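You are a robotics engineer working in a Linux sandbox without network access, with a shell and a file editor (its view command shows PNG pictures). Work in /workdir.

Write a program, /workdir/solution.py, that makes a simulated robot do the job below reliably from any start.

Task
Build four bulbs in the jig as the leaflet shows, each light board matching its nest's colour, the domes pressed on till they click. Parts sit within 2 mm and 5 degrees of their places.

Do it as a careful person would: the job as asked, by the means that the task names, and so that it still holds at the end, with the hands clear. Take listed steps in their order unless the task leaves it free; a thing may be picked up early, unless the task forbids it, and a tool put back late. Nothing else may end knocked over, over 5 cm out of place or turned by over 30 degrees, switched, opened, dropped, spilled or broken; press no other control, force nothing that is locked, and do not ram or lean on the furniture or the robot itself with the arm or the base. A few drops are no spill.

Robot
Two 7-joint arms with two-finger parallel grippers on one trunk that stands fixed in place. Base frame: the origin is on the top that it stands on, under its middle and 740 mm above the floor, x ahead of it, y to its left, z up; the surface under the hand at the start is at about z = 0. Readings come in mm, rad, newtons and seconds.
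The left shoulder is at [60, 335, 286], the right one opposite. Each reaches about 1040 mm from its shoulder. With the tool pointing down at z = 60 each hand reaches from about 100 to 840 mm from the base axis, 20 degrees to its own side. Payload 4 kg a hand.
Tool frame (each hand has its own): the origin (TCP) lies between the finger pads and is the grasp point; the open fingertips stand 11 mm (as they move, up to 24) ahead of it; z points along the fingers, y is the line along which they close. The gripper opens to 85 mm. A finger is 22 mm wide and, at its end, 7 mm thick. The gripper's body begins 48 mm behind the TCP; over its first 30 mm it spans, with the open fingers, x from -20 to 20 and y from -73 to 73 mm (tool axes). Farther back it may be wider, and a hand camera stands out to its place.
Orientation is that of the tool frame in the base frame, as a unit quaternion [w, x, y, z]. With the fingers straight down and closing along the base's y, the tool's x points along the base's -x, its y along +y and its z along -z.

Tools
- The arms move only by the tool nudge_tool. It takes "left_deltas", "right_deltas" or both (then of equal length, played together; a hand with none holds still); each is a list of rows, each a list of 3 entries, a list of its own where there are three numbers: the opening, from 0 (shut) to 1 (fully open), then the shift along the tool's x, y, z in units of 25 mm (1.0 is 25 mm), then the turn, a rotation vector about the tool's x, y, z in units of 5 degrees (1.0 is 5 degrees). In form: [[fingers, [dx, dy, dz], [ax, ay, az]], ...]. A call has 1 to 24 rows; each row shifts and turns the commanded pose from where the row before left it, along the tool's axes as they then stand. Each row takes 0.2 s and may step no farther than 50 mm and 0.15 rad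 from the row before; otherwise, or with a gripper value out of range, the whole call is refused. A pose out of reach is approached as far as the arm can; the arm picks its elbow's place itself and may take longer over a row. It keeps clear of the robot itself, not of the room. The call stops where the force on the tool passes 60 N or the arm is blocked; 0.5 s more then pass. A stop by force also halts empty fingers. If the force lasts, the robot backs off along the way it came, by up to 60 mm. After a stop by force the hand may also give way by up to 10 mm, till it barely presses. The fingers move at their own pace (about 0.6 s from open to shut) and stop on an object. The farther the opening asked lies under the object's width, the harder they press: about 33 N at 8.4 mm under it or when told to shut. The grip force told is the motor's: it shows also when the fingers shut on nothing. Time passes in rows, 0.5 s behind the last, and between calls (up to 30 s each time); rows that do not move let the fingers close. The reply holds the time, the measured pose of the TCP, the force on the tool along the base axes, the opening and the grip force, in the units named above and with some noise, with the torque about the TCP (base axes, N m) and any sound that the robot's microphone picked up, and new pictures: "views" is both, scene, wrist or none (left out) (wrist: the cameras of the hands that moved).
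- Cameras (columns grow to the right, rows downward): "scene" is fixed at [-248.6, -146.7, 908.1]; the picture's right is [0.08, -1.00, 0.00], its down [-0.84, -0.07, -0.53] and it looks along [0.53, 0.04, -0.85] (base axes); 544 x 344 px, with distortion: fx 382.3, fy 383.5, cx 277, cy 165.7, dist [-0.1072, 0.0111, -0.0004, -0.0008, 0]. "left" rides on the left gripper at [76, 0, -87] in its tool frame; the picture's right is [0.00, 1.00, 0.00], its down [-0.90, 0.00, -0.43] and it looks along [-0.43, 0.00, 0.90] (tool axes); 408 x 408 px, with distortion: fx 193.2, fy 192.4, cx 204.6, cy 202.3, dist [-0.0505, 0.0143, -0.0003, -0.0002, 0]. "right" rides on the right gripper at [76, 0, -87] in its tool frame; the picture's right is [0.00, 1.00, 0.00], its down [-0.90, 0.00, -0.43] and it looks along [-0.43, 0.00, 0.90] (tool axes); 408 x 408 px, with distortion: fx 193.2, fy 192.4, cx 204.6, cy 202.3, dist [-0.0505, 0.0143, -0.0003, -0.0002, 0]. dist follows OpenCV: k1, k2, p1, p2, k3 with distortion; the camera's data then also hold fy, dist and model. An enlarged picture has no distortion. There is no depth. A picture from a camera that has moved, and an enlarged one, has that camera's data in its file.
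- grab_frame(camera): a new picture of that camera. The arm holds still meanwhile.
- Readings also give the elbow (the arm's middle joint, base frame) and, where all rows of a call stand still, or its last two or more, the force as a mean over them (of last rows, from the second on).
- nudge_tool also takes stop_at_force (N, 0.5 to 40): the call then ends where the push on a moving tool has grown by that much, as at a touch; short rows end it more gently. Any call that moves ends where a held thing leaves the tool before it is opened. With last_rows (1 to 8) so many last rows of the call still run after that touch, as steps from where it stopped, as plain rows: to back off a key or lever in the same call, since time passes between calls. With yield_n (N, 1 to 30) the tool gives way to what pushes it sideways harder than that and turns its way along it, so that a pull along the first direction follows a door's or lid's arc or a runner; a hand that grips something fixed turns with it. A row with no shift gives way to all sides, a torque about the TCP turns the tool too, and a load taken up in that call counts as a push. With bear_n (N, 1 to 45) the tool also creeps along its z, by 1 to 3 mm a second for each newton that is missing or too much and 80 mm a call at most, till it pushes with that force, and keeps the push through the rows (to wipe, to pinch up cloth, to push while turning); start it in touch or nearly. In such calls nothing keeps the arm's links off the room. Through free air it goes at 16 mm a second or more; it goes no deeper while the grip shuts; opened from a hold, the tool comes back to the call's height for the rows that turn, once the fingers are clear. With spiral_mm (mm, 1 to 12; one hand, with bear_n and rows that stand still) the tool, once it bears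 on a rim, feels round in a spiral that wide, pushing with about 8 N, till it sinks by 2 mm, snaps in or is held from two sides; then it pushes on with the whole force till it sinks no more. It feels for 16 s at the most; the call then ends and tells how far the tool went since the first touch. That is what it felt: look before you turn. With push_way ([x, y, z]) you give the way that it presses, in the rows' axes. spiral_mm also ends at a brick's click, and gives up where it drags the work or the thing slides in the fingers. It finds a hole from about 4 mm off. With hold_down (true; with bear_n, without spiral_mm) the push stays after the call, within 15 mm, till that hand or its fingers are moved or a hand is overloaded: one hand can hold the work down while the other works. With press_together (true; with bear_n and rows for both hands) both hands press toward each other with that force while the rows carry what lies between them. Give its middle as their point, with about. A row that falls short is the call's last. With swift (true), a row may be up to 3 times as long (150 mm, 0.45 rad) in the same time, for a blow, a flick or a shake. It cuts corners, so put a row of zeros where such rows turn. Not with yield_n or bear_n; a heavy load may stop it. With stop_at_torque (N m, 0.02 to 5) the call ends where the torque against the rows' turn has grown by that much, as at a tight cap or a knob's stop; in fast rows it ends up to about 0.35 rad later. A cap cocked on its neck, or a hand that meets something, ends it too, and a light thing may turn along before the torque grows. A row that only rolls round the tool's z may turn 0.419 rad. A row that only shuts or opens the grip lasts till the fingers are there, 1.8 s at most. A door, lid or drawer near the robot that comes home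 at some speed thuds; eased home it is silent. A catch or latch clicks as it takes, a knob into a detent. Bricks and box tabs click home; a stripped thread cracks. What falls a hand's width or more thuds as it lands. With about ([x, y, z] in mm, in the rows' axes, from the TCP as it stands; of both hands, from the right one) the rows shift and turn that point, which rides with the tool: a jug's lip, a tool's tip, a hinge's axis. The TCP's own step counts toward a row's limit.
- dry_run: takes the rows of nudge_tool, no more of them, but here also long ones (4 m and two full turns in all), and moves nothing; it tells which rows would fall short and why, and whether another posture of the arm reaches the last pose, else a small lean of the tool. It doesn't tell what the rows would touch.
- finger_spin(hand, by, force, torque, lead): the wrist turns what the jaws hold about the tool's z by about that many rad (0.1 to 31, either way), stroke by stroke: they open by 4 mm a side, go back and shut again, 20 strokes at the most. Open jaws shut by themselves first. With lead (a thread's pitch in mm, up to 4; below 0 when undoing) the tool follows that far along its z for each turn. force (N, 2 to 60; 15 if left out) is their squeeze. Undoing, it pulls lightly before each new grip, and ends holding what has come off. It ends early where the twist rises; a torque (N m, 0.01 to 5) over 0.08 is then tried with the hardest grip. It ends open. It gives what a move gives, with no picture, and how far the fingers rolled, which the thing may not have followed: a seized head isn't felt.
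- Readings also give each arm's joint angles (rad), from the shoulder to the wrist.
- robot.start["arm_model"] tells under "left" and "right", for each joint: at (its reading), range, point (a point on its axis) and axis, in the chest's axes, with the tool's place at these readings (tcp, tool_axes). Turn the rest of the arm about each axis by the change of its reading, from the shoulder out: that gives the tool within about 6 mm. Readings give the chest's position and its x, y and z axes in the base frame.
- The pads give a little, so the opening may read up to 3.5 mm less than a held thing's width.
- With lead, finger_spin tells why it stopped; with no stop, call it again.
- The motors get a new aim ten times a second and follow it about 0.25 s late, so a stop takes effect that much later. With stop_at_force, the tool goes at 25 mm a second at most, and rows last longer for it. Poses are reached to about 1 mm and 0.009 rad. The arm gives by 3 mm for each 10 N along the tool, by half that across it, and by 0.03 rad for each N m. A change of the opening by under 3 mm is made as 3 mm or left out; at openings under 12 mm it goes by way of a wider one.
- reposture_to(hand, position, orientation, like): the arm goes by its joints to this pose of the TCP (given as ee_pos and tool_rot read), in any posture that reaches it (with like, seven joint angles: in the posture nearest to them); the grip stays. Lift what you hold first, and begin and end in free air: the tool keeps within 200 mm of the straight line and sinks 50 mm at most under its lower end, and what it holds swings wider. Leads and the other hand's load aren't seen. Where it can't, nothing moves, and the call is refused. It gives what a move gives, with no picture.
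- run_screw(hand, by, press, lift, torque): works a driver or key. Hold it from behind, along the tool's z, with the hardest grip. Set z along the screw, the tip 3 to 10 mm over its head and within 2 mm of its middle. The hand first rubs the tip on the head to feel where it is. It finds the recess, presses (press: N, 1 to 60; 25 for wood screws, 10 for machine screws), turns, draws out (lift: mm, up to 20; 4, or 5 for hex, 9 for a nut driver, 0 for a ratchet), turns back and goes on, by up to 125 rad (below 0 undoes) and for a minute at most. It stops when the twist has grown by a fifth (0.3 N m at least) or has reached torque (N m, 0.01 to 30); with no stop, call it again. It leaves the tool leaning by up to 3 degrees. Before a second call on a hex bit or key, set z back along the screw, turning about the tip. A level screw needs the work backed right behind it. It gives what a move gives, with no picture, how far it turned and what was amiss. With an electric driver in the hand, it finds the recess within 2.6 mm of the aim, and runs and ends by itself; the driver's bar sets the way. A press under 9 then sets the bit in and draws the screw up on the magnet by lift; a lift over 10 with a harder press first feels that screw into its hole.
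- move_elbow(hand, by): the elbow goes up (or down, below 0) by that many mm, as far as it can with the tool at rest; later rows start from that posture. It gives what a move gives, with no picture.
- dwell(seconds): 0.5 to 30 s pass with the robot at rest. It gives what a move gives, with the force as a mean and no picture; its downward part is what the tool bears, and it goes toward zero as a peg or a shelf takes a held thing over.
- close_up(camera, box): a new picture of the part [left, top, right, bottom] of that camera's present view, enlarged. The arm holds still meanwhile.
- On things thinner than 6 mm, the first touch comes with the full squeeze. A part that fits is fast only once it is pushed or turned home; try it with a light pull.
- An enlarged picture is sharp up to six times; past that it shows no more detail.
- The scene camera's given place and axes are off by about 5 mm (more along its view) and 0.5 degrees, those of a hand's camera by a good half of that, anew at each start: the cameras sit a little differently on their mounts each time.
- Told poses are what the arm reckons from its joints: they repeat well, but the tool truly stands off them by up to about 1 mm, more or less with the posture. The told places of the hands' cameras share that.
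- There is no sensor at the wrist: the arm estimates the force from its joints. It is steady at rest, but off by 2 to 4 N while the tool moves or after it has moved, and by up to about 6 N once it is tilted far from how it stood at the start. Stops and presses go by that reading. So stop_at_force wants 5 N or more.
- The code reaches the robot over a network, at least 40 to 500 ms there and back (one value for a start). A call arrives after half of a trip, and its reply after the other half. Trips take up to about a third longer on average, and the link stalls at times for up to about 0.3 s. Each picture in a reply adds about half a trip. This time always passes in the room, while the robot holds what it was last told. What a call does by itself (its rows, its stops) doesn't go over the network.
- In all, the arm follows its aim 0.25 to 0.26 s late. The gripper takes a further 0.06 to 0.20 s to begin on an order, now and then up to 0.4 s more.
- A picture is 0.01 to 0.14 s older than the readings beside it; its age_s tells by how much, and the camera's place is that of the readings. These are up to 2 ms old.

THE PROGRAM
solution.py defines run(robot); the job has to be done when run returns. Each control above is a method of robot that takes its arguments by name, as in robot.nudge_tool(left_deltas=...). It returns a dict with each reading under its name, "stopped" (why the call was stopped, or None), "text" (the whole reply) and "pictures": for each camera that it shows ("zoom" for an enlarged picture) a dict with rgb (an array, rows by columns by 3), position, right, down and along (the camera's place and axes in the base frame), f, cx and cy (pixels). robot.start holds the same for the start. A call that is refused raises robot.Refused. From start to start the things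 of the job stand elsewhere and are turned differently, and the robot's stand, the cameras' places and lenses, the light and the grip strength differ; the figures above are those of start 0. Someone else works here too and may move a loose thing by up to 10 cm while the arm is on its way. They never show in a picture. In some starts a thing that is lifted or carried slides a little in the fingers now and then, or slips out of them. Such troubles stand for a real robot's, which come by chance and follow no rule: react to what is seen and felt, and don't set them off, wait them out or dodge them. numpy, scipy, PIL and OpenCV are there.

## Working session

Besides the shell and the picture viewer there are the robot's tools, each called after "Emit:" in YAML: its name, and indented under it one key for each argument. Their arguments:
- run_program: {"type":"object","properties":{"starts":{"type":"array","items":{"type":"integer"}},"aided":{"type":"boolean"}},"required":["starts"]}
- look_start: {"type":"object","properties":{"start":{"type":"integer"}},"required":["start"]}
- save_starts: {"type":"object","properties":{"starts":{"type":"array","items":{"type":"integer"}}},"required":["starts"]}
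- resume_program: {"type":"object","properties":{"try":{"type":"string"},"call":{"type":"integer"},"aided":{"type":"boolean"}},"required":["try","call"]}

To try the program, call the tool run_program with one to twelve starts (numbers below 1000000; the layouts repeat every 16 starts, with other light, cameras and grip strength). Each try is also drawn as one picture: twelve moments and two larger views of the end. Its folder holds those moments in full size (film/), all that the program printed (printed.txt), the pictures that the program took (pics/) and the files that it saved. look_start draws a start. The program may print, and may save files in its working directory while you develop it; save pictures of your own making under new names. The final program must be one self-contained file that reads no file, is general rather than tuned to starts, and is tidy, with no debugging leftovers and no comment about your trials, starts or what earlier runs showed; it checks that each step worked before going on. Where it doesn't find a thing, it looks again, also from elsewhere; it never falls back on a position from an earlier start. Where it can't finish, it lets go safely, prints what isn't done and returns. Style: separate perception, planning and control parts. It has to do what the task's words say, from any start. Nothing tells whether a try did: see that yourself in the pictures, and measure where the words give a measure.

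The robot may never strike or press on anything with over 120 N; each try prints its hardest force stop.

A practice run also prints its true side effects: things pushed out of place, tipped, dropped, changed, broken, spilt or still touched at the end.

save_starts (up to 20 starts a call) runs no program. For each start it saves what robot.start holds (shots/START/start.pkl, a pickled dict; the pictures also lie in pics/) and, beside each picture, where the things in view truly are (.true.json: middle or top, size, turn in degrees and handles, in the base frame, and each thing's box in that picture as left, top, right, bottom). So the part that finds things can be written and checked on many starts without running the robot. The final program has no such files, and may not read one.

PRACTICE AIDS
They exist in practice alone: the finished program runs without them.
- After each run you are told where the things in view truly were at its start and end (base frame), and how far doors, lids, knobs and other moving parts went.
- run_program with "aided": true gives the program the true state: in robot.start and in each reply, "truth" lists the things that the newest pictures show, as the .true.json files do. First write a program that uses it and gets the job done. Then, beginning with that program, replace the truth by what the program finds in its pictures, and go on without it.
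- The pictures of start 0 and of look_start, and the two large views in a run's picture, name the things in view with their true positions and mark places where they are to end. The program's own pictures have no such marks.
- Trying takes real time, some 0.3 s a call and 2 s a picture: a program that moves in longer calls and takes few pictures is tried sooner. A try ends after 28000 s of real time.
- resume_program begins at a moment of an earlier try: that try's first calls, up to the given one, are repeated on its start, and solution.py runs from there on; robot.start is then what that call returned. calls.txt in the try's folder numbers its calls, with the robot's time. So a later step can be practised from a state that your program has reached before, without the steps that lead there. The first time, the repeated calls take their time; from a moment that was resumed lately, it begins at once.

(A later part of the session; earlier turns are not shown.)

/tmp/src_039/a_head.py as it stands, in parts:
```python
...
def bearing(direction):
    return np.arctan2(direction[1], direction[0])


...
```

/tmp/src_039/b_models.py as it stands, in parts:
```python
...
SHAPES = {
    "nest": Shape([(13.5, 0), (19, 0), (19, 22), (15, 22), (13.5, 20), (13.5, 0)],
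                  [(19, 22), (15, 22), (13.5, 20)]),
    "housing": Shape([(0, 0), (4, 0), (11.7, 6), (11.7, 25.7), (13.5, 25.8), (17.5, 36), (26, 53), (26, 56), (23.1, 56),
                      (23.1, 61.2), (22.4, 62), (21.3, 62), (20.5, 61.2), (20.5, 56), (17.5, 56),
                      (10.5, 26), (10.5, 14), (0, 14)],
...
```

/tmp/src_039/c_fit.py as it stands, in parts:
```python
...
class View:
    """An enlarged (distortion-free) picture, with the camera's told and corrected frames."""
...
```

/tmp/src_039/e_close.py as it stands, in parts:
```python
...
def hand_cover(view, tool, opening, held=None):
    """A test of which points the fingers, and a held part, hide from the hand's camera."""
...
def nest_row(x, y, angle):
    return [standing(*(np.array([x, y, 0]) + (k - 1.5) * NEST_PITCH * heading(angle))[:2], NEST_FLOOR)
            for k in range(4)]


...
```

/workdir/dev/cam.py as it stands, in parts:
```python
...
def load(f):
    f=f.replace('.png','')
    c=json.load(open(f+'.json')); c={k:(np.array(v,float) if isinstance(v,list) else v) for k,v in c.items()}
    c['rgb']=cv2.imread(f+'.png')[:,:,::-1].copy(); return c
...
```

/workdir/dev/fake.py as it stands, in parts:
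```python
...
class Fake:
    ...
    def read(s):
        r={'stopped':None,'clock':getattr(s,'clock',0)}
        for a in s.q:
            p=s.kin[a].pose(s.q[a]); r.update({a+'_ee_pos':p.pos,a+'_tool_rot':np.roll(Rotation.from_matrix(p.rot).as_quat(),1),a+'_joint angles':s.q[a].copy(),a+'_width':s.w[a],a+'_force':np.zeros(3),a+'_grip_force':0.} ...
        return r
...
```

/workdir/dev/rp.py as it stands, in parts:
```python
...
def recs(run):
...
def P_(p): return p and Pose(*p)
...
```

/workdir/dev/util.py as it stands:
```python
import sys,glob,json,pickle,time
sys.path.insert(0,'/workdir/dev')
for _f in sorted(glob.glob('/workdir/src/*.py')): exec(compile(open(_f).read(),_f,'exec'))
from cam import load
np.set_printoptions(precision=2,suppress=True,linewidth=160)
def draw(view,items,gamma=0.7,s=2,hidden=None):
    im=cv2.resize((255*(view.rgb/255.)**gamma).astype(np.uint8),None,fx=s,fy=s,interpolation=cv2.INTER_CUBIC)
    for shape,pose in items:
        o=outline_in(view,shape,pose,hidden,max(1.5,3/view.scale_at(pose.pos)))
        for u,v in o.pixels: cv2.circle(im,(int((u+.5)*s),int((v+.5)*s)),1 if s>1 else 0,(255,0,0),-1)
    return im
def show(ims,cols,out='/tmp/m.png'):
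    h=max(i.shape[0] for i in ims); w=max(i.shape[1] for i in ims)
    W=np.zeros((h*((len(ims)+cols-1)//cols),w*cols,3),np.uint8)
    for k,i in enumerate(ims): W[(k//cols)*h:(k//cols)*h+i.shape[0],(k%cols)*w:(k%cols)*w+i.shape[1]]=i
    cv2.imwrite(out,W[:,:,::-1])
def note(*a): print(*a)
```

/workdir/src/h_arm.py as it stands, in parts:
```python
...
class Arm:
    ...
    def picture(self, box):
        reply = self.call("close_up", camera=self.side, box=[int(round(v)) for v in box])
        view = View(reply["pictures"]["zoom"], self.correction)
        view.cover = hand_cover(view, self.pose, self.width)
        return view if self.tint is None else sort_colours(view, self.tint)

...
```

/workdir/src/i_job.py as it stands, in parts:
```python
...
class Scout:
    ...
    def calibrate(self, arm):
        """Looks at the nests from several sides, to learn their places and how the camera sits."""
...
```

Emit:
run_program:
  starts: [158,159,160,161,162,163,164,165,166,171,173,175]

```text
start 158: the program ran to its end; ended at 878 s after 423 calls; force stops 0; side effects: none; picture: runs/039_start158/film.png
truly, at the start (base frame, mm): bulb housing middle [397.0, -86.0, 19.0], turned -28.0 degrees; lamp driver middle [288.0, -195.0, 20.0], turned -152.0 degrees; heat sink middle [329.0, -479.0, 7.0], turned 69.0 degrees; orange light board middle [354.0, -334.0, 7.0], turned 113.0 degrees; bulb housing middle [217.0, -75.0, 31.0], turned -60.0 degrees; lamp driver middle [298.0, -43.0, 20.0], turned 6.0 degrees; heat sink middle [544.0, -366.0, 7.0], turned -88.0 degrees; orange light board middle [638.0, -320.0, 7.0], turned 57.0 degrees; bulb housing middle [288.0, 209.0, 31.0], turned 132.0 degrees; lamp driver middle [239.0, -164.0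, 20.0], turned 149.0 degrees; heat sink middle [480.0, -181.0, 7.0], turned -149.0 degrees; blue light board middle [487.0, -451.0, 7.0], turned 144.0 degrees; bulb housing middle [59.0, -156.0, 31.0], turned 118.0 degrees; lamp driver middle [106.0, 173.0, 20.0], turned -34.0 degrees; heat sink middle [279.0, -267.0, 7.0], turned 45.0 degrees; blue light board middle [548.0, -264.0, 7.0], turned 148.0 degrees
truly, at the end (base frame, mm): bulb housing middle [458.0, -263.0, 41.0], turned 58.0 degrees; lamp driver middle [402.0, -206.0, 44.0], turned -170.0 degrees; orange light board middle [346.0, -150.0, 84.0], turned 113.0 degrees; bulb housing middle [345.0, -150.0, 41.0], turned -105.0 degrees; lamp driver middle [345.0, -150.0, 44.0], turned -18.0 degrees; heat sink middle [346.0, -150.0, 73.0], turned -92.0 degrees; orange light board middle [289.0, -94.0, 84.0], turned 56.0 degrees; bulb housing middle [402.0, -207.0, 41.0], turned 117.0 degrees; lamp driver middle [288.0, -94.0, 44.0], turned 173.0 degrees; heat sink middle [289.0, -94.0, 73.0], turned -150.0 degrees; blue light board middle [459.0, -263.0, 84.0], turned -169.0 degrees; bulb housing middle [289.0, -94.0, 41.0], turned 161.0 degrees; heat sink middle [402.0, -207.0, 73.0], turned 60.0 degrees; blue light board middle [402.0, -207.0, 84.0], turned 168.0 degrees; bulb dome middle [402.0, -207.0, 88.0], turned -153.0 degrees; bulb dome middle [458.0, -263.0, 88.0], turned 80.0 degrees
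878 end [5, 5, 5, 5] 0 setbacks [real 965 cpu 140 MB 328]
Four bulbs are built.

start 159: the program ran to its end; ended at 838 s after 409 calls; force stops 0; side effects: none; picture: runs/039_start159/film.png
truly, at the start (base frame, mm): bulb housing middle [369.0, -38.0, 31.0], turned -103.0 degrees; lamp driver middle [162.0, -239.0, 20.0], turned -62.0 degrees; heat sink middle [212.0, -197.0, 7.0], turned 166.0 degrees; orange light board middle [688.0, -429.0, 7.0], turned -177.0 degrees; bulb housing middle [479.0, -122.0, 31.0], turned -78.0 degrees; lamp driver middle [98.0, -16.0, 20.0], turned -90.0 degrees; heat sink middle [275.0, -356.0, 7.0], turned 84.0 degrees; orange light board middle [672.0, -326.0, 7.0], turned 172.0 degrees; bulb housing middle [283.0, 219.0, 31.0], turned -23.0 degrees; lamp driver middle [124.0, -111.0, 20.0], turned 100.0 degrees; heat sink middle [547.0, -172.0, 7.0], turned 156.0 degrees; blue light board middle [299.0, -247.0, 7.0], turned 15.0 degrees; bulb housing middle [225.0, -84.0, 31.0], turned -44.0 degrees; lamp driver middle [360.0, -220.0, 20.0], turned -11.0 degrees; heat sink middle [541.0, -557.0, 7.0], turned 65.0 degrees; blue light board middle [851.0, -239.0, 7.0], turned -61.0 degrees
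truly, at the end (base frame, mm): bulb housing middle [381.0, -115.0, 41.0], turned -120.0 degrees; orange light board middle [323.0, -58.0, 84.0], turned -177.0 degrees; bulb housing middle [493.0, -228.0, 41.0], turned -92.0 degrees; orange light board middle [382.0, -114.0, 84.0], turned -142.0 degrees; bulb housing middle [437.0, -171.0, 41.0], turned -39.0 degrees; heat sink middle [381.0, -115.0, 73.0], turned 156.0 degrees; bulb housing middle [324.0, -58.0, 41.0], turned -59.0 degrees; lamp driver middle [436.0, -171.0, 44.0], turned -1.0 degrees; bulb dome middle [493.0, -228.0, 88.0], turned 44.0 degrees; bulb dome middle [437.0, -171.0, 88.0], turned -39.0 degrees; bulb dome middle [324.0, -58.0, 88.0], turned 52.0 degrees; bulb dome middle [381.0, -115.0, 88.0], turned -98.0 degrees
838 end [5, 5, 5, 5] 0 setbacks [real 827 cpu 89 MB 327]
Four bulbs are built.

start 160: the program ran to its end; ended at 1008 s after 414 calls; force stops 0; side effects: none; picture: runs/039_start160/film.png
truly, at the start (base frame, mm): bulb housing middle [363.0, 26.0, 19.0], turned -38.0 degrees; lamp driver middle [145.0, -168.0, 20.0], turned -166.0 degrees; heat sink middle [207.0, -242.0, 7.0], turned 104.0 degrees; orange light board middle [543.0, -331.0, 7.0], turned 112.0 degrees; bulb housing middle [243.0, -34.0, 31.0], turned 42.0 degrees; lamp driver middle [84.0, -119.0, 20.0], turned 6.0 degrees; heat sink middle [275.0, -285.0, 7.0], turned -92.0 degrees; orange light board middle [591.0, -409.0, 7.0], turned -157.0 degrees; bulb housing middle [73.0, 154.0, 31.0], turned 31.0 degrees; lamp driver middle [209.0, -81.0, 20.0], turned 100.0 degrees; heat sink middle [386.0, -325.0, 7.0], turned -152.0 degrees; blue light board middle [304.0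, -454.0, 7.0], turned -91.0 degrees; bulb housing middle [312.0, 179.0, 31.0], turned -57.0 degrees; lamp driver middle [333.0, 116.0, 20.0], turned 39.0 degrees; heat sink middle [552.0, -470.0, 7.0], turned -141.0 degrees; blue light board middle [442.0, -400.0, 7.0], turned -29.0 degrees
truly, at the end (base frame, mm): bulb housing middle [493.0, -228.0, 41.0], turned 4.0 degrees; bulb housing middle [324.0, -58.0, 41.0], turned 27.0 degrees; bulb housing middle [381.0, -114.0, 41.0], turned 24.0 degrees; bulb housing middle [437.0, -171.0, 41.0], turned -132.0 degrees; lamp driver middle [493.0, -228.0, 44.0], turned 48.0 degrees; bulb dome middle [324.0, -58.0, 88.0], turned 160.0 degrees; bulb dome middle [493.0, -228.0, 88.0], turned 136.0 degrees; bulb dome middle [437.0, -171.0, 88.0], turned -149.0 degrees; bulb dome middle [381.0, -114.0, 88.0], turned -151.0 degrees
1008 end [5, 5, 5, 5] 0 setbacks [real 1029 cpu 142 MB 329]
Four bulbs are built.

start 161: the program ran to its end; ended at 893 s after 435 calls; force stops 0; side effects: none; picture: runs/039_start161/film.png
truly, at the start (base frame, mm): bulb housing middle [138.0, -246.0, 31.0], turned -35.0 degrees; heat sink middle [323.0, 182.0, 7.0], turned -110.0 degrees; orange light board middle [584.0, -226.0, 7.0], turned -175.0 degrees; bulb housing middle [427.0, -69.0, 19.0], turned -80.0 degrees; lamp driver middle [272.0, -179.0, 20.0], turned 123.0 degrees; heat sink middle [111.0, -26.0, 7.0], turned -63.0 degrees; orange light board middle [795.0, -320.0, 7.0], turned 109.0 degrees; bulb housing middle [158.0, 178.0, 18.0], turned -164.0 degrees; lamp driver middle [188.0, -109.0, 20.0], turned 53.0 degrees; heat sink middle [348.0, -198.0, 7.0], turned -29.0 degrees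; blue light board middle [247.0, -344.0, 7.0], turned 178.0 degrees; bulb housing middle [376.0, 67.0, 31.0], turned -22.0 degrees; lamp driver middle [279.0, -252.0, 20.0], turned -165.0 degrees; heat sink middle [365.0, -367.0, 7.0], turned 22.0 degrees; blue light board middle [545.0, -174.0, 7.0], turned -135.0 degrees; bulb dome middle [591.0, -498.0, 22.0], turned 27.0 degrees
truly, at the end (base frame, mm): bulb housing middle [380.0, -115.0, 41.0], turned 10.0 degrees; heat sink middle [437.0, -171.0, 73.0], turned -125.0 degrees; orange light board middle [381.0, -115.0, 84.0], turned -160.0 degrees; bulb housing middle [437.0, -171.0, 41.0], turned -17.0 degrees; lamp driver middle [381.0, -114.0, 44.0], turned 137.0 degrees; orange light board middle [325.0, -58.0, 84.0], turned -147.0 degrees; bulb housing middle [493.0, -228.0, 41.0], turned 91.0 degrees; heat sink middle [380.0, -114.0, 73.0], turned -29.0 degrees; bulb housing middle [324.0, -58.0, 41.0], turned 21.0 degrees; lamp driver middle [437.0, -171.0, 44.0], turned -134.0 degrees; blue light board middle [493.0, -228.0, 84.0], turned -147.0 degrees; bulb dome middle [437.0, -171.0, 88.0], turned 44.0 degrees; bulb dome middle [380.0, -115.0, 88.0], turned 34.0 degrees; bulb dome middle [324.0, -58.0, 88.0], turned -23.0 degrees; bulb dome middle [493.0, -228.0, 88.0], turned 84.0 degrees
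893 end [5, 5, 5, 5] 1 setbacks [real 958 cpu 131 MB 324]
Four bulbs are built.

start 162: the program ran to its end; ended at 796 s after 415 calls; force stops 0; side effects: none; picture: runs/039_start162/film.png
truly, at the start (base frame, mm): bulb housing middle [380.0, 262.0, 31.0], turned -56.0 degrees; lamp driver middle [246.0, -30.0, 20.0], turned 63.0 degrees; heat sink middle [201.0, -315.0, 7.0], turned -42.0 degrees; orange light board middle [676.0, -371.0, 7.0], turned -169.0 degrees; bulb housing middle [436.0, -88.0, 31.0], turned -114.0 degrees; lamp driver middle [73.0, -51.0, 20.0], turned 162.0 degrees; heat sink middle [245.0, -170.0, 7.0], turned -62.0 degrees; orange light board middle [394.0, -347.0, 7.0], turned -96.0 degrees; bulb housing middle [298.0, 6.0, 31.0], turned -23.0 degrees; lamp driver middle [286.0, -134.0, 20.0], turned -12.0 degrees; heat sink middle [128.0, -217.0, 7.0], turned -150.0 degrees; blue light board middle [738.0, -494.0, 7.0], turned 32.0 degrees; bulb housing middle [191.0, 263.0, 31.0], turned -101.0 degrees; lamp driver middle [497.0, -155.0, 20.0], turned 59.0 degrees; heat sink middle [295.0, -290.0, 7.0], turned -107.0 degrees; blue light board middle [651.0, -540.0, 7.0], turned -42.0 degrees
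truly, at the end (base frame, mm): bulb housing middle [437.0, -171.0, 41.0], turned -56.0 degrees; lamp driver middle [381.0, -115.0, 44.0], turned 20.0 degrees; orange light board middle [324.0, -57.0, 84.0], turned -139.0 degrees; bulb housing middle [381.0, -114.0, 41.0], turned -113.0 degrees; heat sink middle [324.0, -58.0, 73.0], turned -24.0 degrees; bulb housing middle [324.0, -58.0, 41.0], turned -32.0 degrees; lamp driver middle [437.0, -171.0, 44.0], turned -17.0 degrees; bulb housing middle [493.0, -228.0, 41.0], turned -176.0 degrees; lamp driver middle [493.0, -228.0, 44.0], turned 41.0 degrees; bulb dome middle [381.0, -114.0, 88.0], turned -150.0 degrees; bulb dome middle [493.0, -228.0, 88.0], turned 56.0 degrees; bulb dome middle [437.0, -171.0, 88.0], turned -146.0 degrees; bulb dome middle [324.0, -58.0, 88.0], turned 98.0 degrees
796 end [5, 5, 5, 5] 1 setbacks [real 835 cpu 111 MB 324]
Four bulbs are built.

start 163: the program ran to its end; ended at 725 s after 394 calls; force stops 0; side effects: none; picture: runs/039_start163/film.png
truly, at the start (base frame, mm): bulb housing middle [314.0, 14.0, 31.0], turned 151.0 degrees; lamp driver middle [136.0, -94.0, 20.0], turned 119.0 degrees; heat sink middle [391.0, -331.0, 7.0], turned 141.0 degrees; orange light board middle [449.0, -109.0, 7.0], turned 155.0 degrees; bulb housing middle [105.0, 10.0, 31.0], turned -51.0 degrees; lamp driver middle [305.0, -203.0, 20.0], turned 164.0 degrees; heat sink middle [579.0, -268.0, 7.0], turned -26.0 degrees; orange light board middle [211.0, -277.0, 7.0], turned -73.0 degrees; bulb housing middle [225.0, -164.0, 31.0], turned 163.0 degrees; lamp driver middle [339.0, -248.0, 20.0], turned 170.0 degrees; heat sink middle [147.0, -231.0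, 7.0], turned 165.0 degrees; blue light board middle [553.0, -351.0, 7.0], turned 148.0 degrees; bulb housing middle [32.0, 114.0, 31.0], turned -28.0 degrees; lamp driver middle [317.0, -140.0, 20.0], turned 78.0 degrees; heat sink middle [520.0, -301.0, 7.0], turned 57.0 degrees; blue light board middle [706.0, -452.0, 7.0], turned 53.0 degrees
truly, at the end (base frame, mm): bulb housing middle [380.0, -115.0, 41.0], turned 121.0 degrees; heat sink middle [437.0, -171.0, 73.0], turned 156.0 degrees; orange light board middle [324.0, -58.0, 84.0], turned 154.0 degrees; bulb housing middle [494.0, -228.0, 41.0], turned -51.0 degrees; lamp driver middle [380.0, -115.0, 44.0], turned -178.0 degrees; heat sink middle [380.0, -114.0, 73.0], turned 19.0 degrees; orange light board middle [381.0, -114.0, 84.0], turned -72.0 degrees; bulb housing middle [324.0, -58.0, 41.0], turned -167.0 degrees; lamp driver middle [437.0, -171.0, 44.0], turned 169.0 degrees; heat sink middle [324.0, -57.0, 73.0], turned 106.0 degrees; blue light board middle [495.0, -227.0, 84.0], turned 148.0 degrees; bulb housing middle [437.0, -171.0, 41.0], turned -88.0 degrees; lamp driver middle [324.0, -58.0, 44.0], turned 79.0 degrees; heat sink middle [494.0, -228.0, 73.0], turned 72.0 degrees; blue light board middle [437.0, -171.0, 84.0], turned 143.0 degrees; bulb dome middle [494.0, -228.0, 88.0], turned -103.0 degrees
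725 end [5, 5, 5, 5] 0 setbacks [real 787 cpu 90 MB 329]
Four bulbs are built.

start 164: the program ran to its end; ended at 1004 s after 479 calls; force stops 0; side effects: none; picture: runs/039_start164/film.png
truly, at the start (base frame, mm): bulb housing middle [183.0, -193.0, 31.0], turned 147.0 degrees; lamp driver middle [78.0, -117.0, 20.0], turned -140.0 degrees; heat sink middle [270.0, -212.0, 7.0], turned 172.0 degrees; orange light board middle [610.0, -340.0, 7.0], turned 114.0 degrees; bulb housing middle [243.0, -19.0, 21.0], turned 30.0 degrees; lamp driver middle [120.0, 200.0, 20.0], turned -118.0 degrees; heat sink middle [213.0, -115.0, 7.0], turned -57.0 degrees; orange light board middle [548.0, -536.0, 7.0], turned 60.0 degrees; bulb housing middle [363.0, 197.0, 31.0], turned -76.0 degrees; lamp driver middle [159.0, -30.0, 20.0], turned 78.0 degrees; heat sink middle [316.0, -295.0, 7.0], turned 4.0 degrees; blue light board middle [685.0, -370.0, 7.0], turned 30.0 degrees; bulb housing middle [287.0, 274.0, 31.0], turned 158.0 degrees; lamp driver middle [338.0, -194.0, 20.0], turned -22.0 degrees; heat sink middle [525.0, -448.0, 7.0], turned 147.0 degrees; blue light board middle [730.0, -229.0, 7.0], turned -7.0 degrees
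truly, at the end (base frame, mm): bulb housing middle [324.0, -58.0, 41.0], turned 177.0 degrees; heat sink middle [380.0, -114.0, 73.0], turned 172.0 degrees; orange light board middle [321.0, -60.0, 84.0], turned 116.0 degrees; bulb housing middle [380.0, -115.0, 41.0], turned -58.0 degrees; heat sink middle [437.0, -170.0, 73.0], turned -71.0 degrees; bulb housing middle [437.0, -171.0, 41.0], turned -150.0 degrees; blue light board middle [499.0, -223.0, 83.0], turned 79.0 degrees; bulb housing middle [495.0, -226.0, 41.0], turned 130.0 degrees; lamp driver middle [437.0, -170.0, 44.0], turned -19.0 degrees; bulb dome middle [437.0, -171.0, 88.0], turned -105.0 degrees; bulb dome middle [380.0, -115.0, 88.0], turned -119.0 degrees; bulb dome middle [322.0, -60.0, 89.0], turned -70.0 degrees; bulb dome middle [498.0, -223.0, 88.0], turned -94.0 degrees
1004 end [5, 5, 5, 5] 0 setbacks [real 994 cpu 120 MB 325]
Four bulbs are built.

start 165: the program ran to its end; ended at 851 s after 419 calls; force stops 0; side effects: none; picture: runs/039_start165/film.png
truly, at the start (base frame, mm): bulb housing middle [147.0, 89.0, 37.0], turned -43.0 degrees; lamp driver middle [208.0, -125.0, 20.0], turned -53.0 degrees; heat sink middle [316.0, -236.0, 7.0], turned -174.0 degrees; orange light board middle [535.0, -314.0, 7.0], turned -42.0 degrees; bulb housing middle [387.0, -37.0, 31.0], turned -83.0 degrees; lamp driver middle [388.0, -221.0, 20.0], turned -75.0 degrees; heat sink middle [157.0, -64.0, 7.0], turned -6.0 degrees; orange light board middle [581.0, -234.0, 7.0], turned -139.0 degrees; bulb housing middle [278.0, 154.0, 31.0], turned -55.0 degrees; heat sink middle [208.0, -224.0, 7.0], turned -11.0 degrees; blue light board middle [726.0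, -217.0, 7.0], turned 148.0 degrees; bulb housing middle [317.0, 51.0, 31.0], turned 135.0 degrees; lamp driver middle [54.0, 54.0, 20.0], turned -146.0 degrees; heat sink middle [493.0, -430.0, 7.0], turned 109.0 degrees; blue light board middle [217.0, -343.0, 7.0], turned 109.0 degrees; bulb dome middle [458.0, -108.0, 22.0], turned 96.0 degrees
truly, at the end (base frame, mm): bulb housing middle [324.0, -58.0, 41.0], turned -73.0 degrees; lamp driver middle [380.0, -115.0, 44.0], turned -92.0 degrees; orange light board middle [380.0, -115.0, 84.0], turned -27.0 degrees; bulb housing middle [437.0, -171.0, 41.0], turned -97.0 degrees; lamp driver middle [436.0, -171.0, 44.0], turned -69.0 degrees; orange light board middle [324.0, -59.0, 84.0], turned -124.0 degrees; bulb housing middle [493.0, -228.0, 41.0], turned -159.0 degrees; bulb housing middle [380.0, -115.0, 41.0], turned 120.0 degrees; bulb dome middle [437.0, -171.0, 88.0], turned 96.0 degrees; bulb dome middle [493.0, -228.0, 88.0], turned 79.0 degrees; bulb dome middle [380.0, -115.0, 88.0], turned 43.0 degrees; bulb dome middle [324.0, -58.0, 88.0], turned -10.0 degrees
851 end [5, 5, 5, 5] 1 setbacks [real 855 cpu 104 MB 335]
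Four bulbs are built.

start 166: the program ran to its end; ended at 926 s after 422 calls; force stops 0; side effects: none; picture: runs/039_start166/film.png
truly, at the start (base frame, mm): bulb housing middle [228.0, -158.0, 31.0], turned 143.0 degrees; lamp driver middle [152.0, -15.0, 20.0], turned 37.0 degrees; heat sink middle [482.0, -139.0, 7.0], turned -79.0 degrees; orange light board middle [758.0, -327.0, 7.0], turned 148.0 degrees; bulb housing middle [322.0, 20.0, 18.0], turned 150.0 degrees; lamp driver middle [248.0, -49.0, 20.0], turned -102.0 degrees; heat sink middle [290.0, -228.0, 7.0], turned 50.0 degrees; orange light board middle [535.0, -187.0, 7.0], turned 46.0 degrees; bulb housing middle [80.0, 151.0, 31.0], turned 144.0 degrees; lamp driver middle [391.0, 206.0, 20.0], turned 71.0 degrees; heat sink middle [276.0, -416.0, 7.0], turned -26.0 degrees; blue light board middle [702.0, -248.0, 7.0], turned -138.0 degrees; bulb housing middle [385.0, -222.0, 31.0], turned 19.0 degrees; lamp driver middle [439.0, -267.0, 20.0], turned 34.0 degrees; heat sink middle [448.0, -365.0, 7.0], turned -115.0 degrees; blue light board middle [619.0, -476.0, 7.0], turned -172.0 degrees
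truly, at the end (base frame, mm): bulb housing middle [494.0, -228.0, 41.0], turned 67.0 degrees; lamp driver middle [381.0, -114.0, 44.0], turned -26.0 degrees; heat sink middle [324.0, -58.0, 73.0], turned -49.0 degrees; bulb housing middle [380.0, -115.0, 41.0], turned 120.0 degrees; lamp driver middle [323.0, -58.0, 44.0], turned -112.0 degrees; heat sink middle [437.0, -172.0, 73.0], turned 65.0 degrees; orange light board middle [380.0, -115.0, 84.0], turned 61.0 degrees; bulb housing middle [324.0, -58.0, 41.0], turned 68.0 degrees; lamp driver middle [437.0, -171.0, 44.0], turned 7.0 degrees; bulb housing middle [437.0, -171.0, 41.0], turned 34.0 degrees; lamp driver middle [494.0, -228.0, 44.0], turned 30.0 degrees; heat sink middle [494.0, -228.0, 73.0], turned -86.0 degrees; blue light board middle [495.0, -228.0, 84.0], turned -173.0 degrees; bulb dome middle [494.0, -228.0, 88.0], turned 88.0 degrees; bulb dome middle [324.0, -58.0, 88.0], turned -28.0 degrees; bulb dome middle [437.0, -171.0, 88.0], turned -159.0 degrees
926 end [5, 5, 5, 5] 1 setbacks [real 891 cpu 110 MB 328]
Four bulbs are built.

start 171: the program ran to its end; ended at 1141 s after 561 calls; force stops 0; side effects: none; picture: runs/039_start171/film.png
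truly, at the start (base frame, mm): bulb housing middle [-20.0, 145.0, 18.0], turned -66.0 degrees; heat sink middle [275.0, -241.0, 7.0], turned -117.0 degrees; orange light board middle [515.0, -220.0, 7.0], turned -159.0 degrees; bulb housing middle [175.0, -343.0, 31.0], turned 65.0 degrees; lamp driver middle [124.0, -74.0, 20.0], turned -42.0 degrees; heat sink middle [350.0, -335.0, 7.0], turned 37.0 degrees; orange light board middle [657.0, -475.0, 7.0], turned -105.0 degrees; bulb housing middle [251.0, 25.0, 31.0], turned -148.0 degrees; lamp driver middle [347.0, -72.0, 20.0], turned 41.0 degrees; heat sink middle [321.0, -515.0, 7.0], turned 32.0 degrees; blue light board middle [398.0, -601.0, 7.0], turned -139.0 degrees; bulb housing middle [285.0, 199.0, 31.0], turned 143.0 degrees; lamp driver middle [205.0, -193.0, 20.0], turned -124.0 degrees; heat sink middle [569.0, -425.0, 7.0], turned -48.0 degrees; blue light board middle [435.0, -394.0, 7.0], turned 64.0 degrees; bulb dome middle [745.0, -174.0, 22.0], turned 173.0 degrees
truly, at the end (base frame, mm): bulb housing middle [310.0, -115.0, 41.0], turned -91.0 degrees; heat sink middle [366.0, -171.0, 73.0], turned -102.0 degrees; orange light board middle [310.0, -115.0, 84.0], turned -144.0 degrees; bulb housing middle [423.0, -228.0, 41.0], turned 80.0 degrees; heat sink middle [422.0, -227.0, 73.0], turned 67.0 degrees; orange light board middle [254.0, -59.0, 84.0], turned -90.0 degrees; bulb housing middle [253.0, -58.0, 41.0], turned -133.0 degrees; lamp driver middle [423.0, -228.0, 44.0], turned 25.0 degrees; bulb housing middle [366.0, -171.0, 41.0], turned 68.0 degrees; lamp driver middle [367.0, -172.0, 44.0], turned -124.0 degrees; heat sink middle [254.0, -58.0, 73.0], turned -1.0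 degrees; bulb dome middle [253.0, -58.0, 88.0], turned 12.0 degrees; bulb dome middle [310.0, -115.0, 88.0], turned -46.0 degrees; bulb dome middle [423.0, -228.0, 88.0], turned 72.0 degrees; bulb dome middle [366.0, -171.0, 88.0], turned 100.0 degrees
1141 end [5, 5, 5, 5] 2 setbacks [real 1110 cpu 143 MB 360]
Four bulbs are built.

start 173: the program ran to its end; ended at 805 s after 429 calls; force stops 0; side effects: none; picture: runs/039_start173/film.png
truly, at the start (base frame, mm): bulb housing middle [215.0, -305.0, 31.0], turned 127.0 degrees; lamp driver middle [104.0, 109.0, 20.0], turned 23.0 degrees; heat sink middle [386.0, -45.0, 7.0], turned 66.0 degrees; orange light board middle [750.0, -295.0, 7.0], turned 55.0 degrees; bulb housing middle [264.0, 6.0, 37.0], turned -12.0 degrees; heat sink middle [534.0, -183.0, 7.0], turned -61.0 degrees; orange light board middle [670.0, -292.0, 7.0], turned -49.0 degrees; bulb housing middle [269.0, 104.0, 37.0], turned 134.0 degrees; lamp driver middle [303.0, -184.0, 20.0], turned -141.0 degrees; heat sink middle [569.0, -323.0, 7.0], turned -7.0 degrees; blue light board middle [370.0, -219.0, 7.0], turned 66.0 degrees; bulb housing middle [147.0, -169.0, 31.0], turned -51.0 degrees; lamp driver middle [218.0, -133.0, 20.0], turned -109.0 degrees; heat sink middle [327.0, -306.0, 7.0], turned -51.0 degrees; blue light board middle [687.0, -373.0, 7.0], turned 92.0 degrees; bulb dome middle [581.0, -448.0, 22.0], turned 173.0 degrees
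truly, at the end (base frame, mm): bulb housing middle [493.0, -228.0, 41.0], turned 157.0 degrees; heat sink middle [380.0, -115.0, 73.0], turned 67.0 degrees; orange light board middle [324.0, -58.0, 84.0], turned 145.0 degrees; bulb housing middle [380.0, -115.0, 41.0], turned -57.0 degrees; heat sink middle [437.0, -172.0, 73.0], turned -60.0 degrees; orange light board middle [381.0, -114.0, 84.0], turned 26.0 degrees; bulb housing middle [437.0, -172.0, 41.0], turned 135.0 degrees; lamp driver middle [438.0, -171.0, 44.0], turned 174.0 degrees; heat sink middle [493.0, -228.0, 73.0], turned 8.0 degrees; blue light board middle [437.0, -172.0, 84.0], turned 66.0 degrees; bulb housing middle [324.0, -58.0, 41.0], turned -44.0 degrees; heat sink middle [324.0, -58.0, 73.0], turned -36.0 degrees; blue light board middle [494.0, -227.0, 84.0], turned 117.0 degrees; bulb dome middle [437.0, -172.0, 88.0], turned -134.0 degrees; bulb dome middle [324.0, -58.0, 88.0], turned -112.0 degrees; bulb dome middle [380.0, -115.0, 88.0], turned 79.0 degrees
805 end [5, 5, 5, 5] 2 setbacks [real 829 cpu 96 MB 335]
Four bulbs are built.

start 175: the program ran to its end; ended at 774 s after 410 calls; force stops 0; side effects: none; picture: runs/039_start175/film.png
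truly, at the start (base frame, mm): bulb housing middle [369.0, -38.0, 31.0], turned -103.0 degrees; lamp driver middle [162.0, -239.0, 20.0], turned -62.0 degrees; heat sink middle [212.0, -197.0, 7.0], turned 166.0 degrees; orange light board middle [688.0, -429.0, 7.0], turned -177.0 degrees; bulb housing middle [479.0, -122.0, 31.0], turned -78.0 degrees; lamp driver middle [98.0, -16.0, 20.0], turned -90.0 degrees; heat sink middle [275.0, -356.0, 7.0], turned 84.0 degrees; orange light board middle [672.0, -326.0, 7.0], turned 172.0 degrees; bulb housing middle [283.0, 219.0, 31.0], turned -23.0 degrees; lamp driver middle [124.0, -111.0, 20.0], turned 100.0 degrees; heat sink middle [547.0, -172.0, 7.0], turned 156.0 degrees; blue light board middle [299.0, -247.0, 7.0], turned 15.0 degrees; bulb housing middle [225.0, -84.0, 31.0], turned -44.0 degrees; lamp driver middle [360.0, -220.0, 20.0], turned -11.0 degrees; heat sink middle [541.0, -557.0, 7.0], turned 65.0 degrees; blue light board middle [851.0, -239.0, 7.0], turned -61.0 degrees
truly, at the end (base frame, mm): bulb housing middle [381.0, -115.0, 41.0], turned -119.0 degrees; bulb housing middle [493.0, -228.0, 41.0], turned -93.0 degrees; orange light board middle [381.0, -115.0, 84.0], turned -128.0 degrees; bulb housing middle [437.0, -171.0, 41.0], turned -93.0 degrees; heat sink middle [381.0, -114.0, 73.0], turned -174.0 degrees; bulb housing middle [324.0, -58.0, 41.0], turned -44.0 degrees; lamp driver middle [437.0, -171.0, 44.0], turned 4.0 degrees; bulb dome middle [493.0, -228.0, 88.0], turned 73.0 degrees; bulb dome middle [437.0, -171.0, 88.0], turned 41.0 degrees; bulb dome middle [324.0, -58.0, 88.0], turned -40.0 degrees; bulb dome middle [381.0, -115.0, 88.0], turned -96.0 degrees
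774 end [5, 5, 5, 5] 0 setbacks [real 765 cpu 76 MB 327]
Four bulbs are built.
```

```bash
cd /workdir && grep -A200 -m1 "^[0-9]* dome" runs/039_start164/log.txt | cut -c1-140; grep -H SETBACK runs/039_*/log.txt | cut -c10-140
```

```text
737 dome [ 486.  -341.7   22.3] tilt 0 right 3 cost 0.1 lean 0 slant 0
742   pic 62
742   seen [-4.1 -0.8  0. ] score 0.72
751   grasped width 52.3 force 23 lag [ 0.5 -0.3 -0.3]
758   pic 63
758   held FREE [0.1 0.5 0. ] tilt [0. 0. 0.] sup 0.73 level 0.73
758   seat [-1.2 -0.5  0. ] sup 0.47 n 98
761   down end [-0.1  1.5  1.5] F [0.3 0.1 5. ]
776   press dome first 1.7 last -0.1 clicked True push 19
777 dome [ 400.6 -478.5   22.3] tilt 0 right 2 cost 0.3 lean 0 slant 0
783   pic 64
783   seen [-8.2  3.1  0. ] score 0.70
790   grasped width 52.3 force 23 lag [0.3 0.  0.6]
798   pic 65
798   held FREE [-0.5  0.9  0.4] tilt [0.  0.8 0. ] sup 0.69 level 0.64
798   seat [0.5 0.1 0. ] sup 0.72 n 113
802   down end [ 0.1 -0.4  1.1] F [ 1.5 -1.   3.5]
816   press dome first 1.7 last -0.0 clicked True push 21
818 dome [ 542.9 -638.    22.3] tilt 0 right 1 cost 0.5 lean 0 slant 0
824   pic 66
824   seen [-9.2  4.2  0. ] score 0.68
832   grasped width 52.6 force 22 lag [ 0.2 -0.5  1.2]
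842   pic 67
842   held FREE [ 0.7  0.6 -0. ] tilt [0. 0. 0.] sup 0.64 level 0.64
842   seat [-0.7 -0.9  0. ] sup 0.60 n 120
845   down end [1.1 0.2 2.2] F [ 0.3 -1.5  7.4]
860   press dome first 1.6 last 0.1 clicked True push 18
861 dome [ 775.5 -399.3   22.3] tilt 0 right 0 cost 1.2 lean 12 slant 0
867   pic 68
867   seen [-1.5 -6.1  0. ] score 0.72
875   grasped width 52.3 force 21 lag [0.2 0.3 0.7]
886   pic 69
886   held FREE [-0.4  0.1 -0.1] tilt [0. 0. 0.] sup 0.79 level 0.79
886   seat [ 1.1 -2.   0. ] sup 0.67 n 92
889   down end [-0.   0.4  2.1] F [ 1.2 -1.5  6.8]
904   press dome first 1.6 last -0.1 clicked True push 18
908   pic 70
908   upright dome [3.2 4.4 0. ] sup 0.59
914   pic 71
914   upright dome [3.3 4.1 0. ] sup 0.59
944   pic 72
944   upright dome [0.1 1.2 0. ] sup 0.51
949   pic 73
949   upright dome [1.4 2.  0. ] sup 0.62
953   pic 74
953   upright dome [-0.3 -0.3  0. ] sup 0.65
960   pic 75
960   upright dome [-2.9 -2.2  0. ] sup 0.61
965   pic 76
965   upright dome [-2.8 -2.4  0. ] sup 0.86
997   pic 77
997   upright dome [1.1 1.1 0. ] sup 0.64
1004 end [5, 5, 5, 5]
start161/log.txt:175 SETBACK the housing isn't in the right hand; the opening is 43.6 mm
start162/log.txt:400 SETBACK the sink isn't in the left hand; the opening is 31.6 mm
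start165/log.txt:222 SETBACK the housing isn't in the right hand; the opening is 43.2 mm
start166/log.txt:746 SETBACK the dome isn't in the right hand; the opening is 46.4 mm
start171/log.txt:818 SETBACK the dome doesn't go into its seat
start171/log.txt:1021 SETBACK the dome doesn't go into its seat
start173/log.txt:536 SETBACK the board isn't in the right hand; the opening is 6.0 mm
start173/log.txt:698 SETBACK the dome isn't where it was
```

View /workdir/runs/039_start164/film.png

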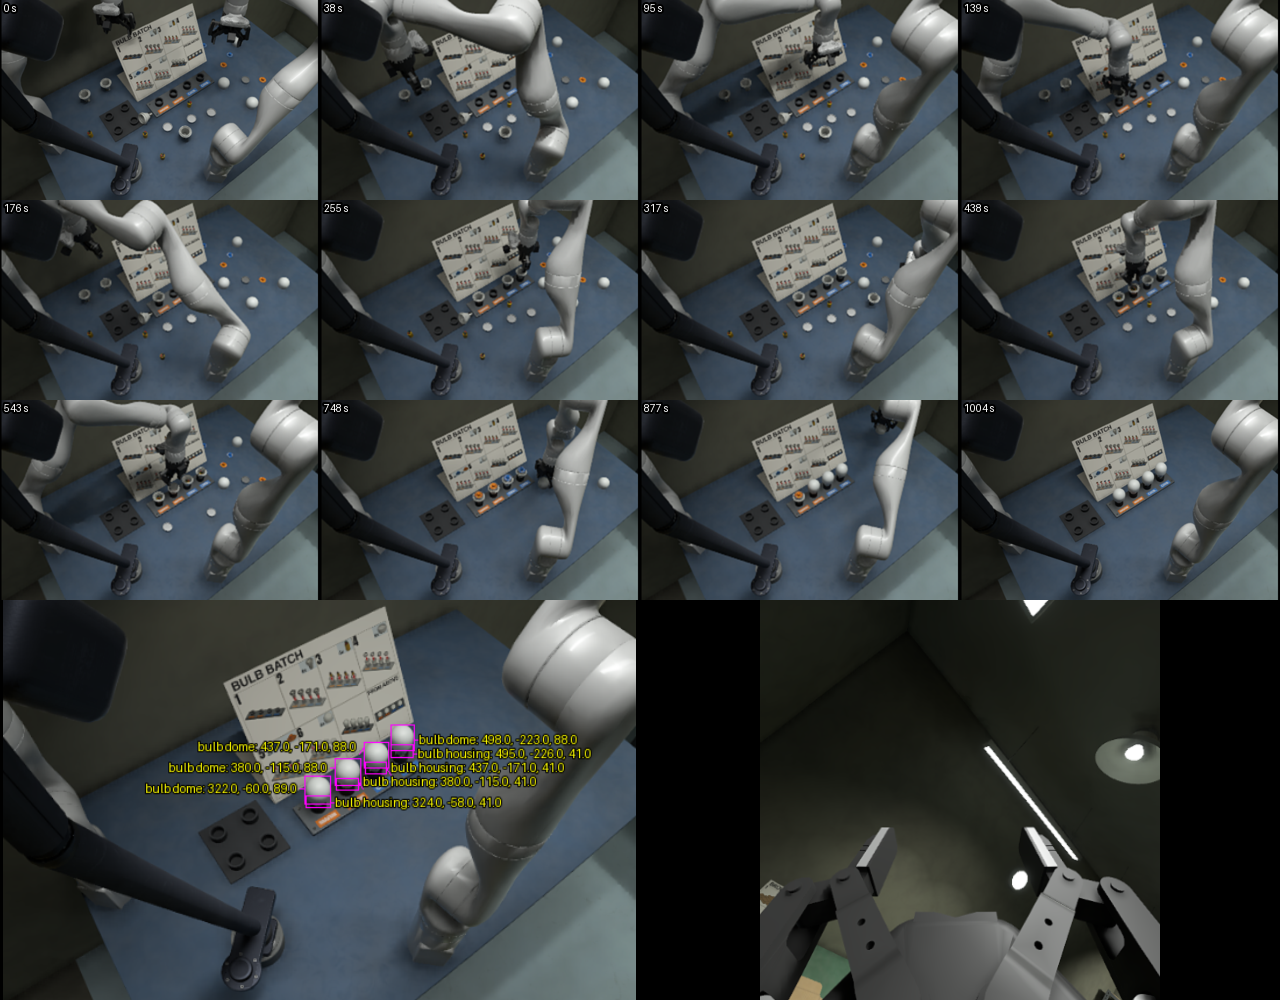

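```bash
cd /workdir && grep -h "calib\|placed\|seat " runs/039_start164/log.txt | cut -c1-170 | head -24; for f in runs/03[389]_*/log.txt; do echo -n "${f:5:12} "; grep "calib right" $f | tail -1 | sed 's/.*calib right//; s/array//g' | cut -c1-150; done
```

```text
54 calib right (array([-0.3, -0.1, -8.8]), array([ 0.2,  1. , -1.8])) 0.2638786083041346 [321.7 -60.8  10. ] [ 497.2 -224.5   10. ]
106 calib left (array([-0. ,  0.9,  0.5]), array([ 0.3, -0. , -0.1])) 0.28480905328830064 [323.2 -56.8  10. ] [ 493.1 -226.2   10. ]
131   seat [1.3 2.5 0. ] sup 0.15 n 35
139   seat [-2.7  3.5  0. ] sup 0.20 n 44
147   seat [1.1 4.2 0. ] sup 0.74 n 177
156   placed True [0.2 0.4 0. ] sup 0.74
198   seat [-1.1 -1.4  0. ] sup 0.67 n 165
207   placed True [0.2 0.1 0. ] sup 0.79
244   seat [-2.3 -3.3  0. ] sup 0.83 n 186
255   placed True [ 0.2 -0.3  0. ] sup 0.82
336   seat [1.4 1.1 0. ] sup 0.78 n 188
345   placed True [ 0.3 -0.2  0. ] sup 0.71
374   seat [ 0.3 -0.   0. ] sup 0.50 n 262
420   seat [-0.4 -0.6  0. ] sup 0.63 n 319
453   seat [ 0. -0.  0.] sup 0.66 n 315
493   seat [-0.4 -0.3  0. ] sup 0.69 n 410
537   seat [-2.2  0.3  0. ] sup 0.54 n 219
543   placed True [-0.1  0.3  0. ] sup 0.71
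570   seat [-0.6 -0.6  0. ] sup 0.58 n 203
577   placed True [0.2 0.4 0. ] sup 0.77
597   seat [ 2.2 -0.9  0. ] sup 0.58 n 238
604   placed True [-0.3 -0.8  0. ] sup 0.84
623   seat [0.6 0.7 0. ] sup 0.58 n 235
629   placed True [0.2 0.4 0. ] sup 0.86
033_start126  (([ 1.7, -0.5, -1. ]), ([-0.2, -0.1,  0. ])) 0.24541966756270267 [288.3 -93.6  10. ] [ 458.4 -263.    10. ]
033_start128  (([1.8, 3.9, 2.9]), ([ 0.1,  0.2, -0. ])) 0.2038014842167538 [324.3 -56.8  10. ] [ 493.4 -227.2   10. ]
033_start129  (([ 1. ,  2.8, -2.4]), ([-0. , -0.1, -0. ])) 0.25551078650197834 [323.3 -59.2  10. ] [ 493.8 -228.1   10. ]
033_start130  (([-5.2, -0.1,  5.7]), ([ 0.6, -0.1, -0. ])) 0.2640107320906915 [324. -58.  10.] [ 493.6 -227.8   10. ]
033_start131  (([-1.8, -1.1, -9.4]), ([ 0.3, -0.2, -0.1])) 0.21314315573066286 [324.2 -58.2  10. ] [ 493.9 -227.9   10. ]
033_start132  (([ 4.3, -0.3, -3.6]), ([ 0. ,  0.4, -0. ])) 0.25082441065270783 [323.8 -58.3  10. ] [ 493.8 -227.7   10. ]
033_start133  (([ 2.3,  1.6, -2.5]), ([-0.2,  0. , -0. ])) 0.1976276194264081 [323.1 -58.7  10. ] [ 492.1 -229.1   10. ]
033_start134  (([-0.1, -3.2, -0.8]), ([-0.1,  0.1,  0.1])) 0.21205345583956434 [323.3 -58.8  10. ] [ 493.1 -228.4   10. ]
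033_start135  (([-2.7,  2. ,  2.4]), ([-0.3,  0.1,  0.2])) 0.25021503370193204 [324.5 -57.6  10. ] [ 493.8 -227.7   10. ]
033_start136  (([ 3.5,  3.1, -5.4]), ([-0., -0., -0.])) 0.29027462541390103 [325.  -58.3  10. ] [ 494.4 -228.3   10. ]
033_start137  (([-2.4, -1.3, -1.8]), ([ 0.2,  0. , -0.1])) 0.24773166873100871 [323.3 -58.   10. ] [ 493.3 -227.4   10. ]
033_start138  (([-1.7,  1. ,  2.2]), ([ 0.1, -0. ,  0. ])) 0.27043259628549937 [324.  -58.6  10. ] [ 494.1 -227.9   10. ]
038_start150  (([ 1.5,  2.7, -0.1]), ([-0.1, -0.1, -0.1])) 0.24168481196739255 [323.9 -58.9  10. ] [ 494.1 -228.2   10. ]
038_start151  (([ 2.2,  0.9, -0.7]), ([0.6, 0. , 0.2])) 0.24756389590399466 [323.1 -58.5  10. ] [ 492.9 -228.1   10. ]
038_start152  (([-2.6, -0.9, -6. ]), ([0.3, 0.3, 0. ])) 0.21823108619005183 [323.8 -58.5  10. ] [ 493.1 -228.7   10. ]
038_start153  (([-0.6,  3.9, -2.6]), ([ 0.1, -0.1, -0.1])) 0.2972708357775713 [324.4 -57.4  10. ] [ 494.  -227.3   10. ]
038_start154  (([ 1.3, -1.1, -6.3]), ([ 0.4, -0.3, -0. ])) 0.24870440265057475 [323.5 -58.2  10. ] [ 492.3 -228.8   10. ]
038_start155  (([-2.1,  1. ,  5.5]), ([-0.2,  0. , -0. ])) 0.2772623423207846 [254.2 -58.4  10. ] [ 424.3 -227.7   10. ]
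038_start156  (([-0.5,  0.9, -1. ]), ([-0. , -0. , -0.1])) 0.22085371629805517 [324.2 -59.   10. ] [ 494.  -228.7   10. ]
038_start157  (([-2.3, -2.6, -4. ]), ([0.2, 0.1, 0. ])) 0.2588318681251501 [322.5 -58.8  10. ] [ 492.3 -228.3   10. ]
039_start158  (([ 0.5, -0.8,  3.2]), ([0.1, 0. , 0. ])) 0.28732065666349876 [289.9 -93.6  10. ] [ 459.9 -263.    10. ]
039_start159  (([0.1, 0.5, 1.5]), ([ 0.2, -0.2, -0.2])) 0.25687020816282635 [325.2 -58.1  10. ] [ 494.1 -228.6   10. ]
039_start160  (([-0.6,  2.9,  3.9]), ([ 0.5, -0.1,  0. ])) 0.23962320090873562 [324.7 -57.5  10. ] [ 494.8 -226.8   10. ]
039_start161  (([-0.7, -1.9, -0.1]), ([-0.2,  0. , -0.1])) 0.30184304915434584 [323.7 -57.9  10. ] [ 493.7 -227.3   10. ]
039_start162  (([2. , 0.3, 2.7]), ([ 0.3, -0.1, -0. ])) 0.27371360685624835 [324.3 -57.5  10. ] [ 493.1 -228.1   10. ]
039_start163  (([ 1.5,  0.5, -0.6]), ([ 0.2,  0.2, -0. ])) 0.2702000520571422 [324.1 -58.7  10. ] [ 494.4 -227.8   10. ]
039_start164  (([-0.3, -0.1, -8.8]), ([ 0.2,  1. , -1.8])) 0.2638786083041346 [321.7 -60.8  10. ] [ 497.2 -224.5   10. ]
039_start165  (([ 0.5, -0.2,  0.4]), ([-0.3, -0. , -0.1])) 0.2292135864377738 [323.7 -59.3  10. ] [ 493.9 -228.4   10. ]
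039_start166  (([-1.9,  2.7, -2.2]), ([ 0.4, -0.2,  0. ])) 0.3045578145211063 [323.5 -57.7  10. ] [ 493.6 -227.    10. ]
039_start171  (([ 3.9,  2.7, -4.2]), ([ 0.4, -0.2, -0. ])) 0.30702994718982046 [252.7 -57.3  10. ] [ 422.3 -227.1   10. ]
039_start173  (([ 0.7, -2.7,  0.7]), ([0.1, 0.1, 0. ])) 0.2991542342361675 [323.  -58.7  10. ] [ 493. -228.   10.]
039_start175  (([ 0.8, -0.1,  1.7]), ([-0.1,  0.1,  0. ])) 0.21895165375774114 [323.8 -58.2  10. ] [ 493.8 -227.7   10. ]
```

```bash
cd /workdir && head -16 runs/039_start164/log.txt | cut -c1-100; cat > dev/t_cal.py <<'E'
exec(open('/workdir/dev/rp.py').read())
def cal_views(run,side='right'):
    R=recs(run); end=[r['n'] for r in R if 'calib '+side in r['next']][-1]
    first=9 if side=='right' else min(r['n'] for r in R if r['side']=='left')
    rs=[r for r in R if first<=r['n']<=end and r['side']==side]
    views=[]
    for r in rs:
        v=View(load(r['file'])); v.cover=hand_cover(v,P_(r['tool']),r['width']); views.append(v)
    return views,P_(rs[0]['fixed']['jig']),R
if __name__=='__main__':
    views,jig,R=cal_views(sys.argv[1]); print(jig.pos,np.degrees(bearing(jig.rot[:,0])))
    for v in views: print(v.told.pos,v.told.axis,v.picture.get('age_s'))
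    for start in (nest_row(*jig.pos[:2],bearing(jig.rot[:,0])),nest_row(408.9,-142.9,-np.pi/4)):
        c,poses,miss=calibrate(views,start); print(c.pos,np.degrees(Rotation.from_matrix(c.rot).as_rotvec()),miss,poses[0].pos,poses[3].pos)
    show([draw(v,[(SHAPES['nest'],p) for p in poses],s=1) for v in views],3)
E
OMP_NUM_THREADS=1 python3 dev/t_cal.py 039_164
```

```text
18   pic 1
18   pic 2
21   pic 3
21   pic 4
26   pic 5
26   pic 6
30   pic 7
30   pic 8
41   pic 9
46   pic 10
54   pic 11
54 calib right (array([-0.3, -0.1, -8.8]), array([ 0.2,  1. , -1.8])) 0.2638786083041346 [321.7 -60.
54 stock ['orange', 'orange', 'blue', 'blue'] 
   dome  [ 486.  -341.7   22.3] 0 0.80 
   dome  [ 775.5 -399.3   22.3] 0 0.76 
   board orange [ 553.9 -539.1    6.4] 0 0.63 
[ 407.75 -138.59    0.  ] -44.4054201398038
[ 440.  -191.5  272.7] [-0.21  0.37 -0.9 ] 0.043
[ 370.3 -175.8  238.5] [ 0.3  0.3 -0.9] 0.042
[ 464.5 -122.9  257.9] [-0.41 -0.11 -0.9 ] 0.034
[-0.32 -0.14 -8.76] [ 0.15  0.98 -1.81] 0.2638786083041346 [321.66 -60.79  10.  ] [ 497.19 -224.46   10.  ]
[-0.22 -0.18 -8.74] [ 0.15  0.92 -1.63] 0.26864055820432936 [321.92 -60.5   10.  ] [ 496.9  -224.75   10.  ]
```

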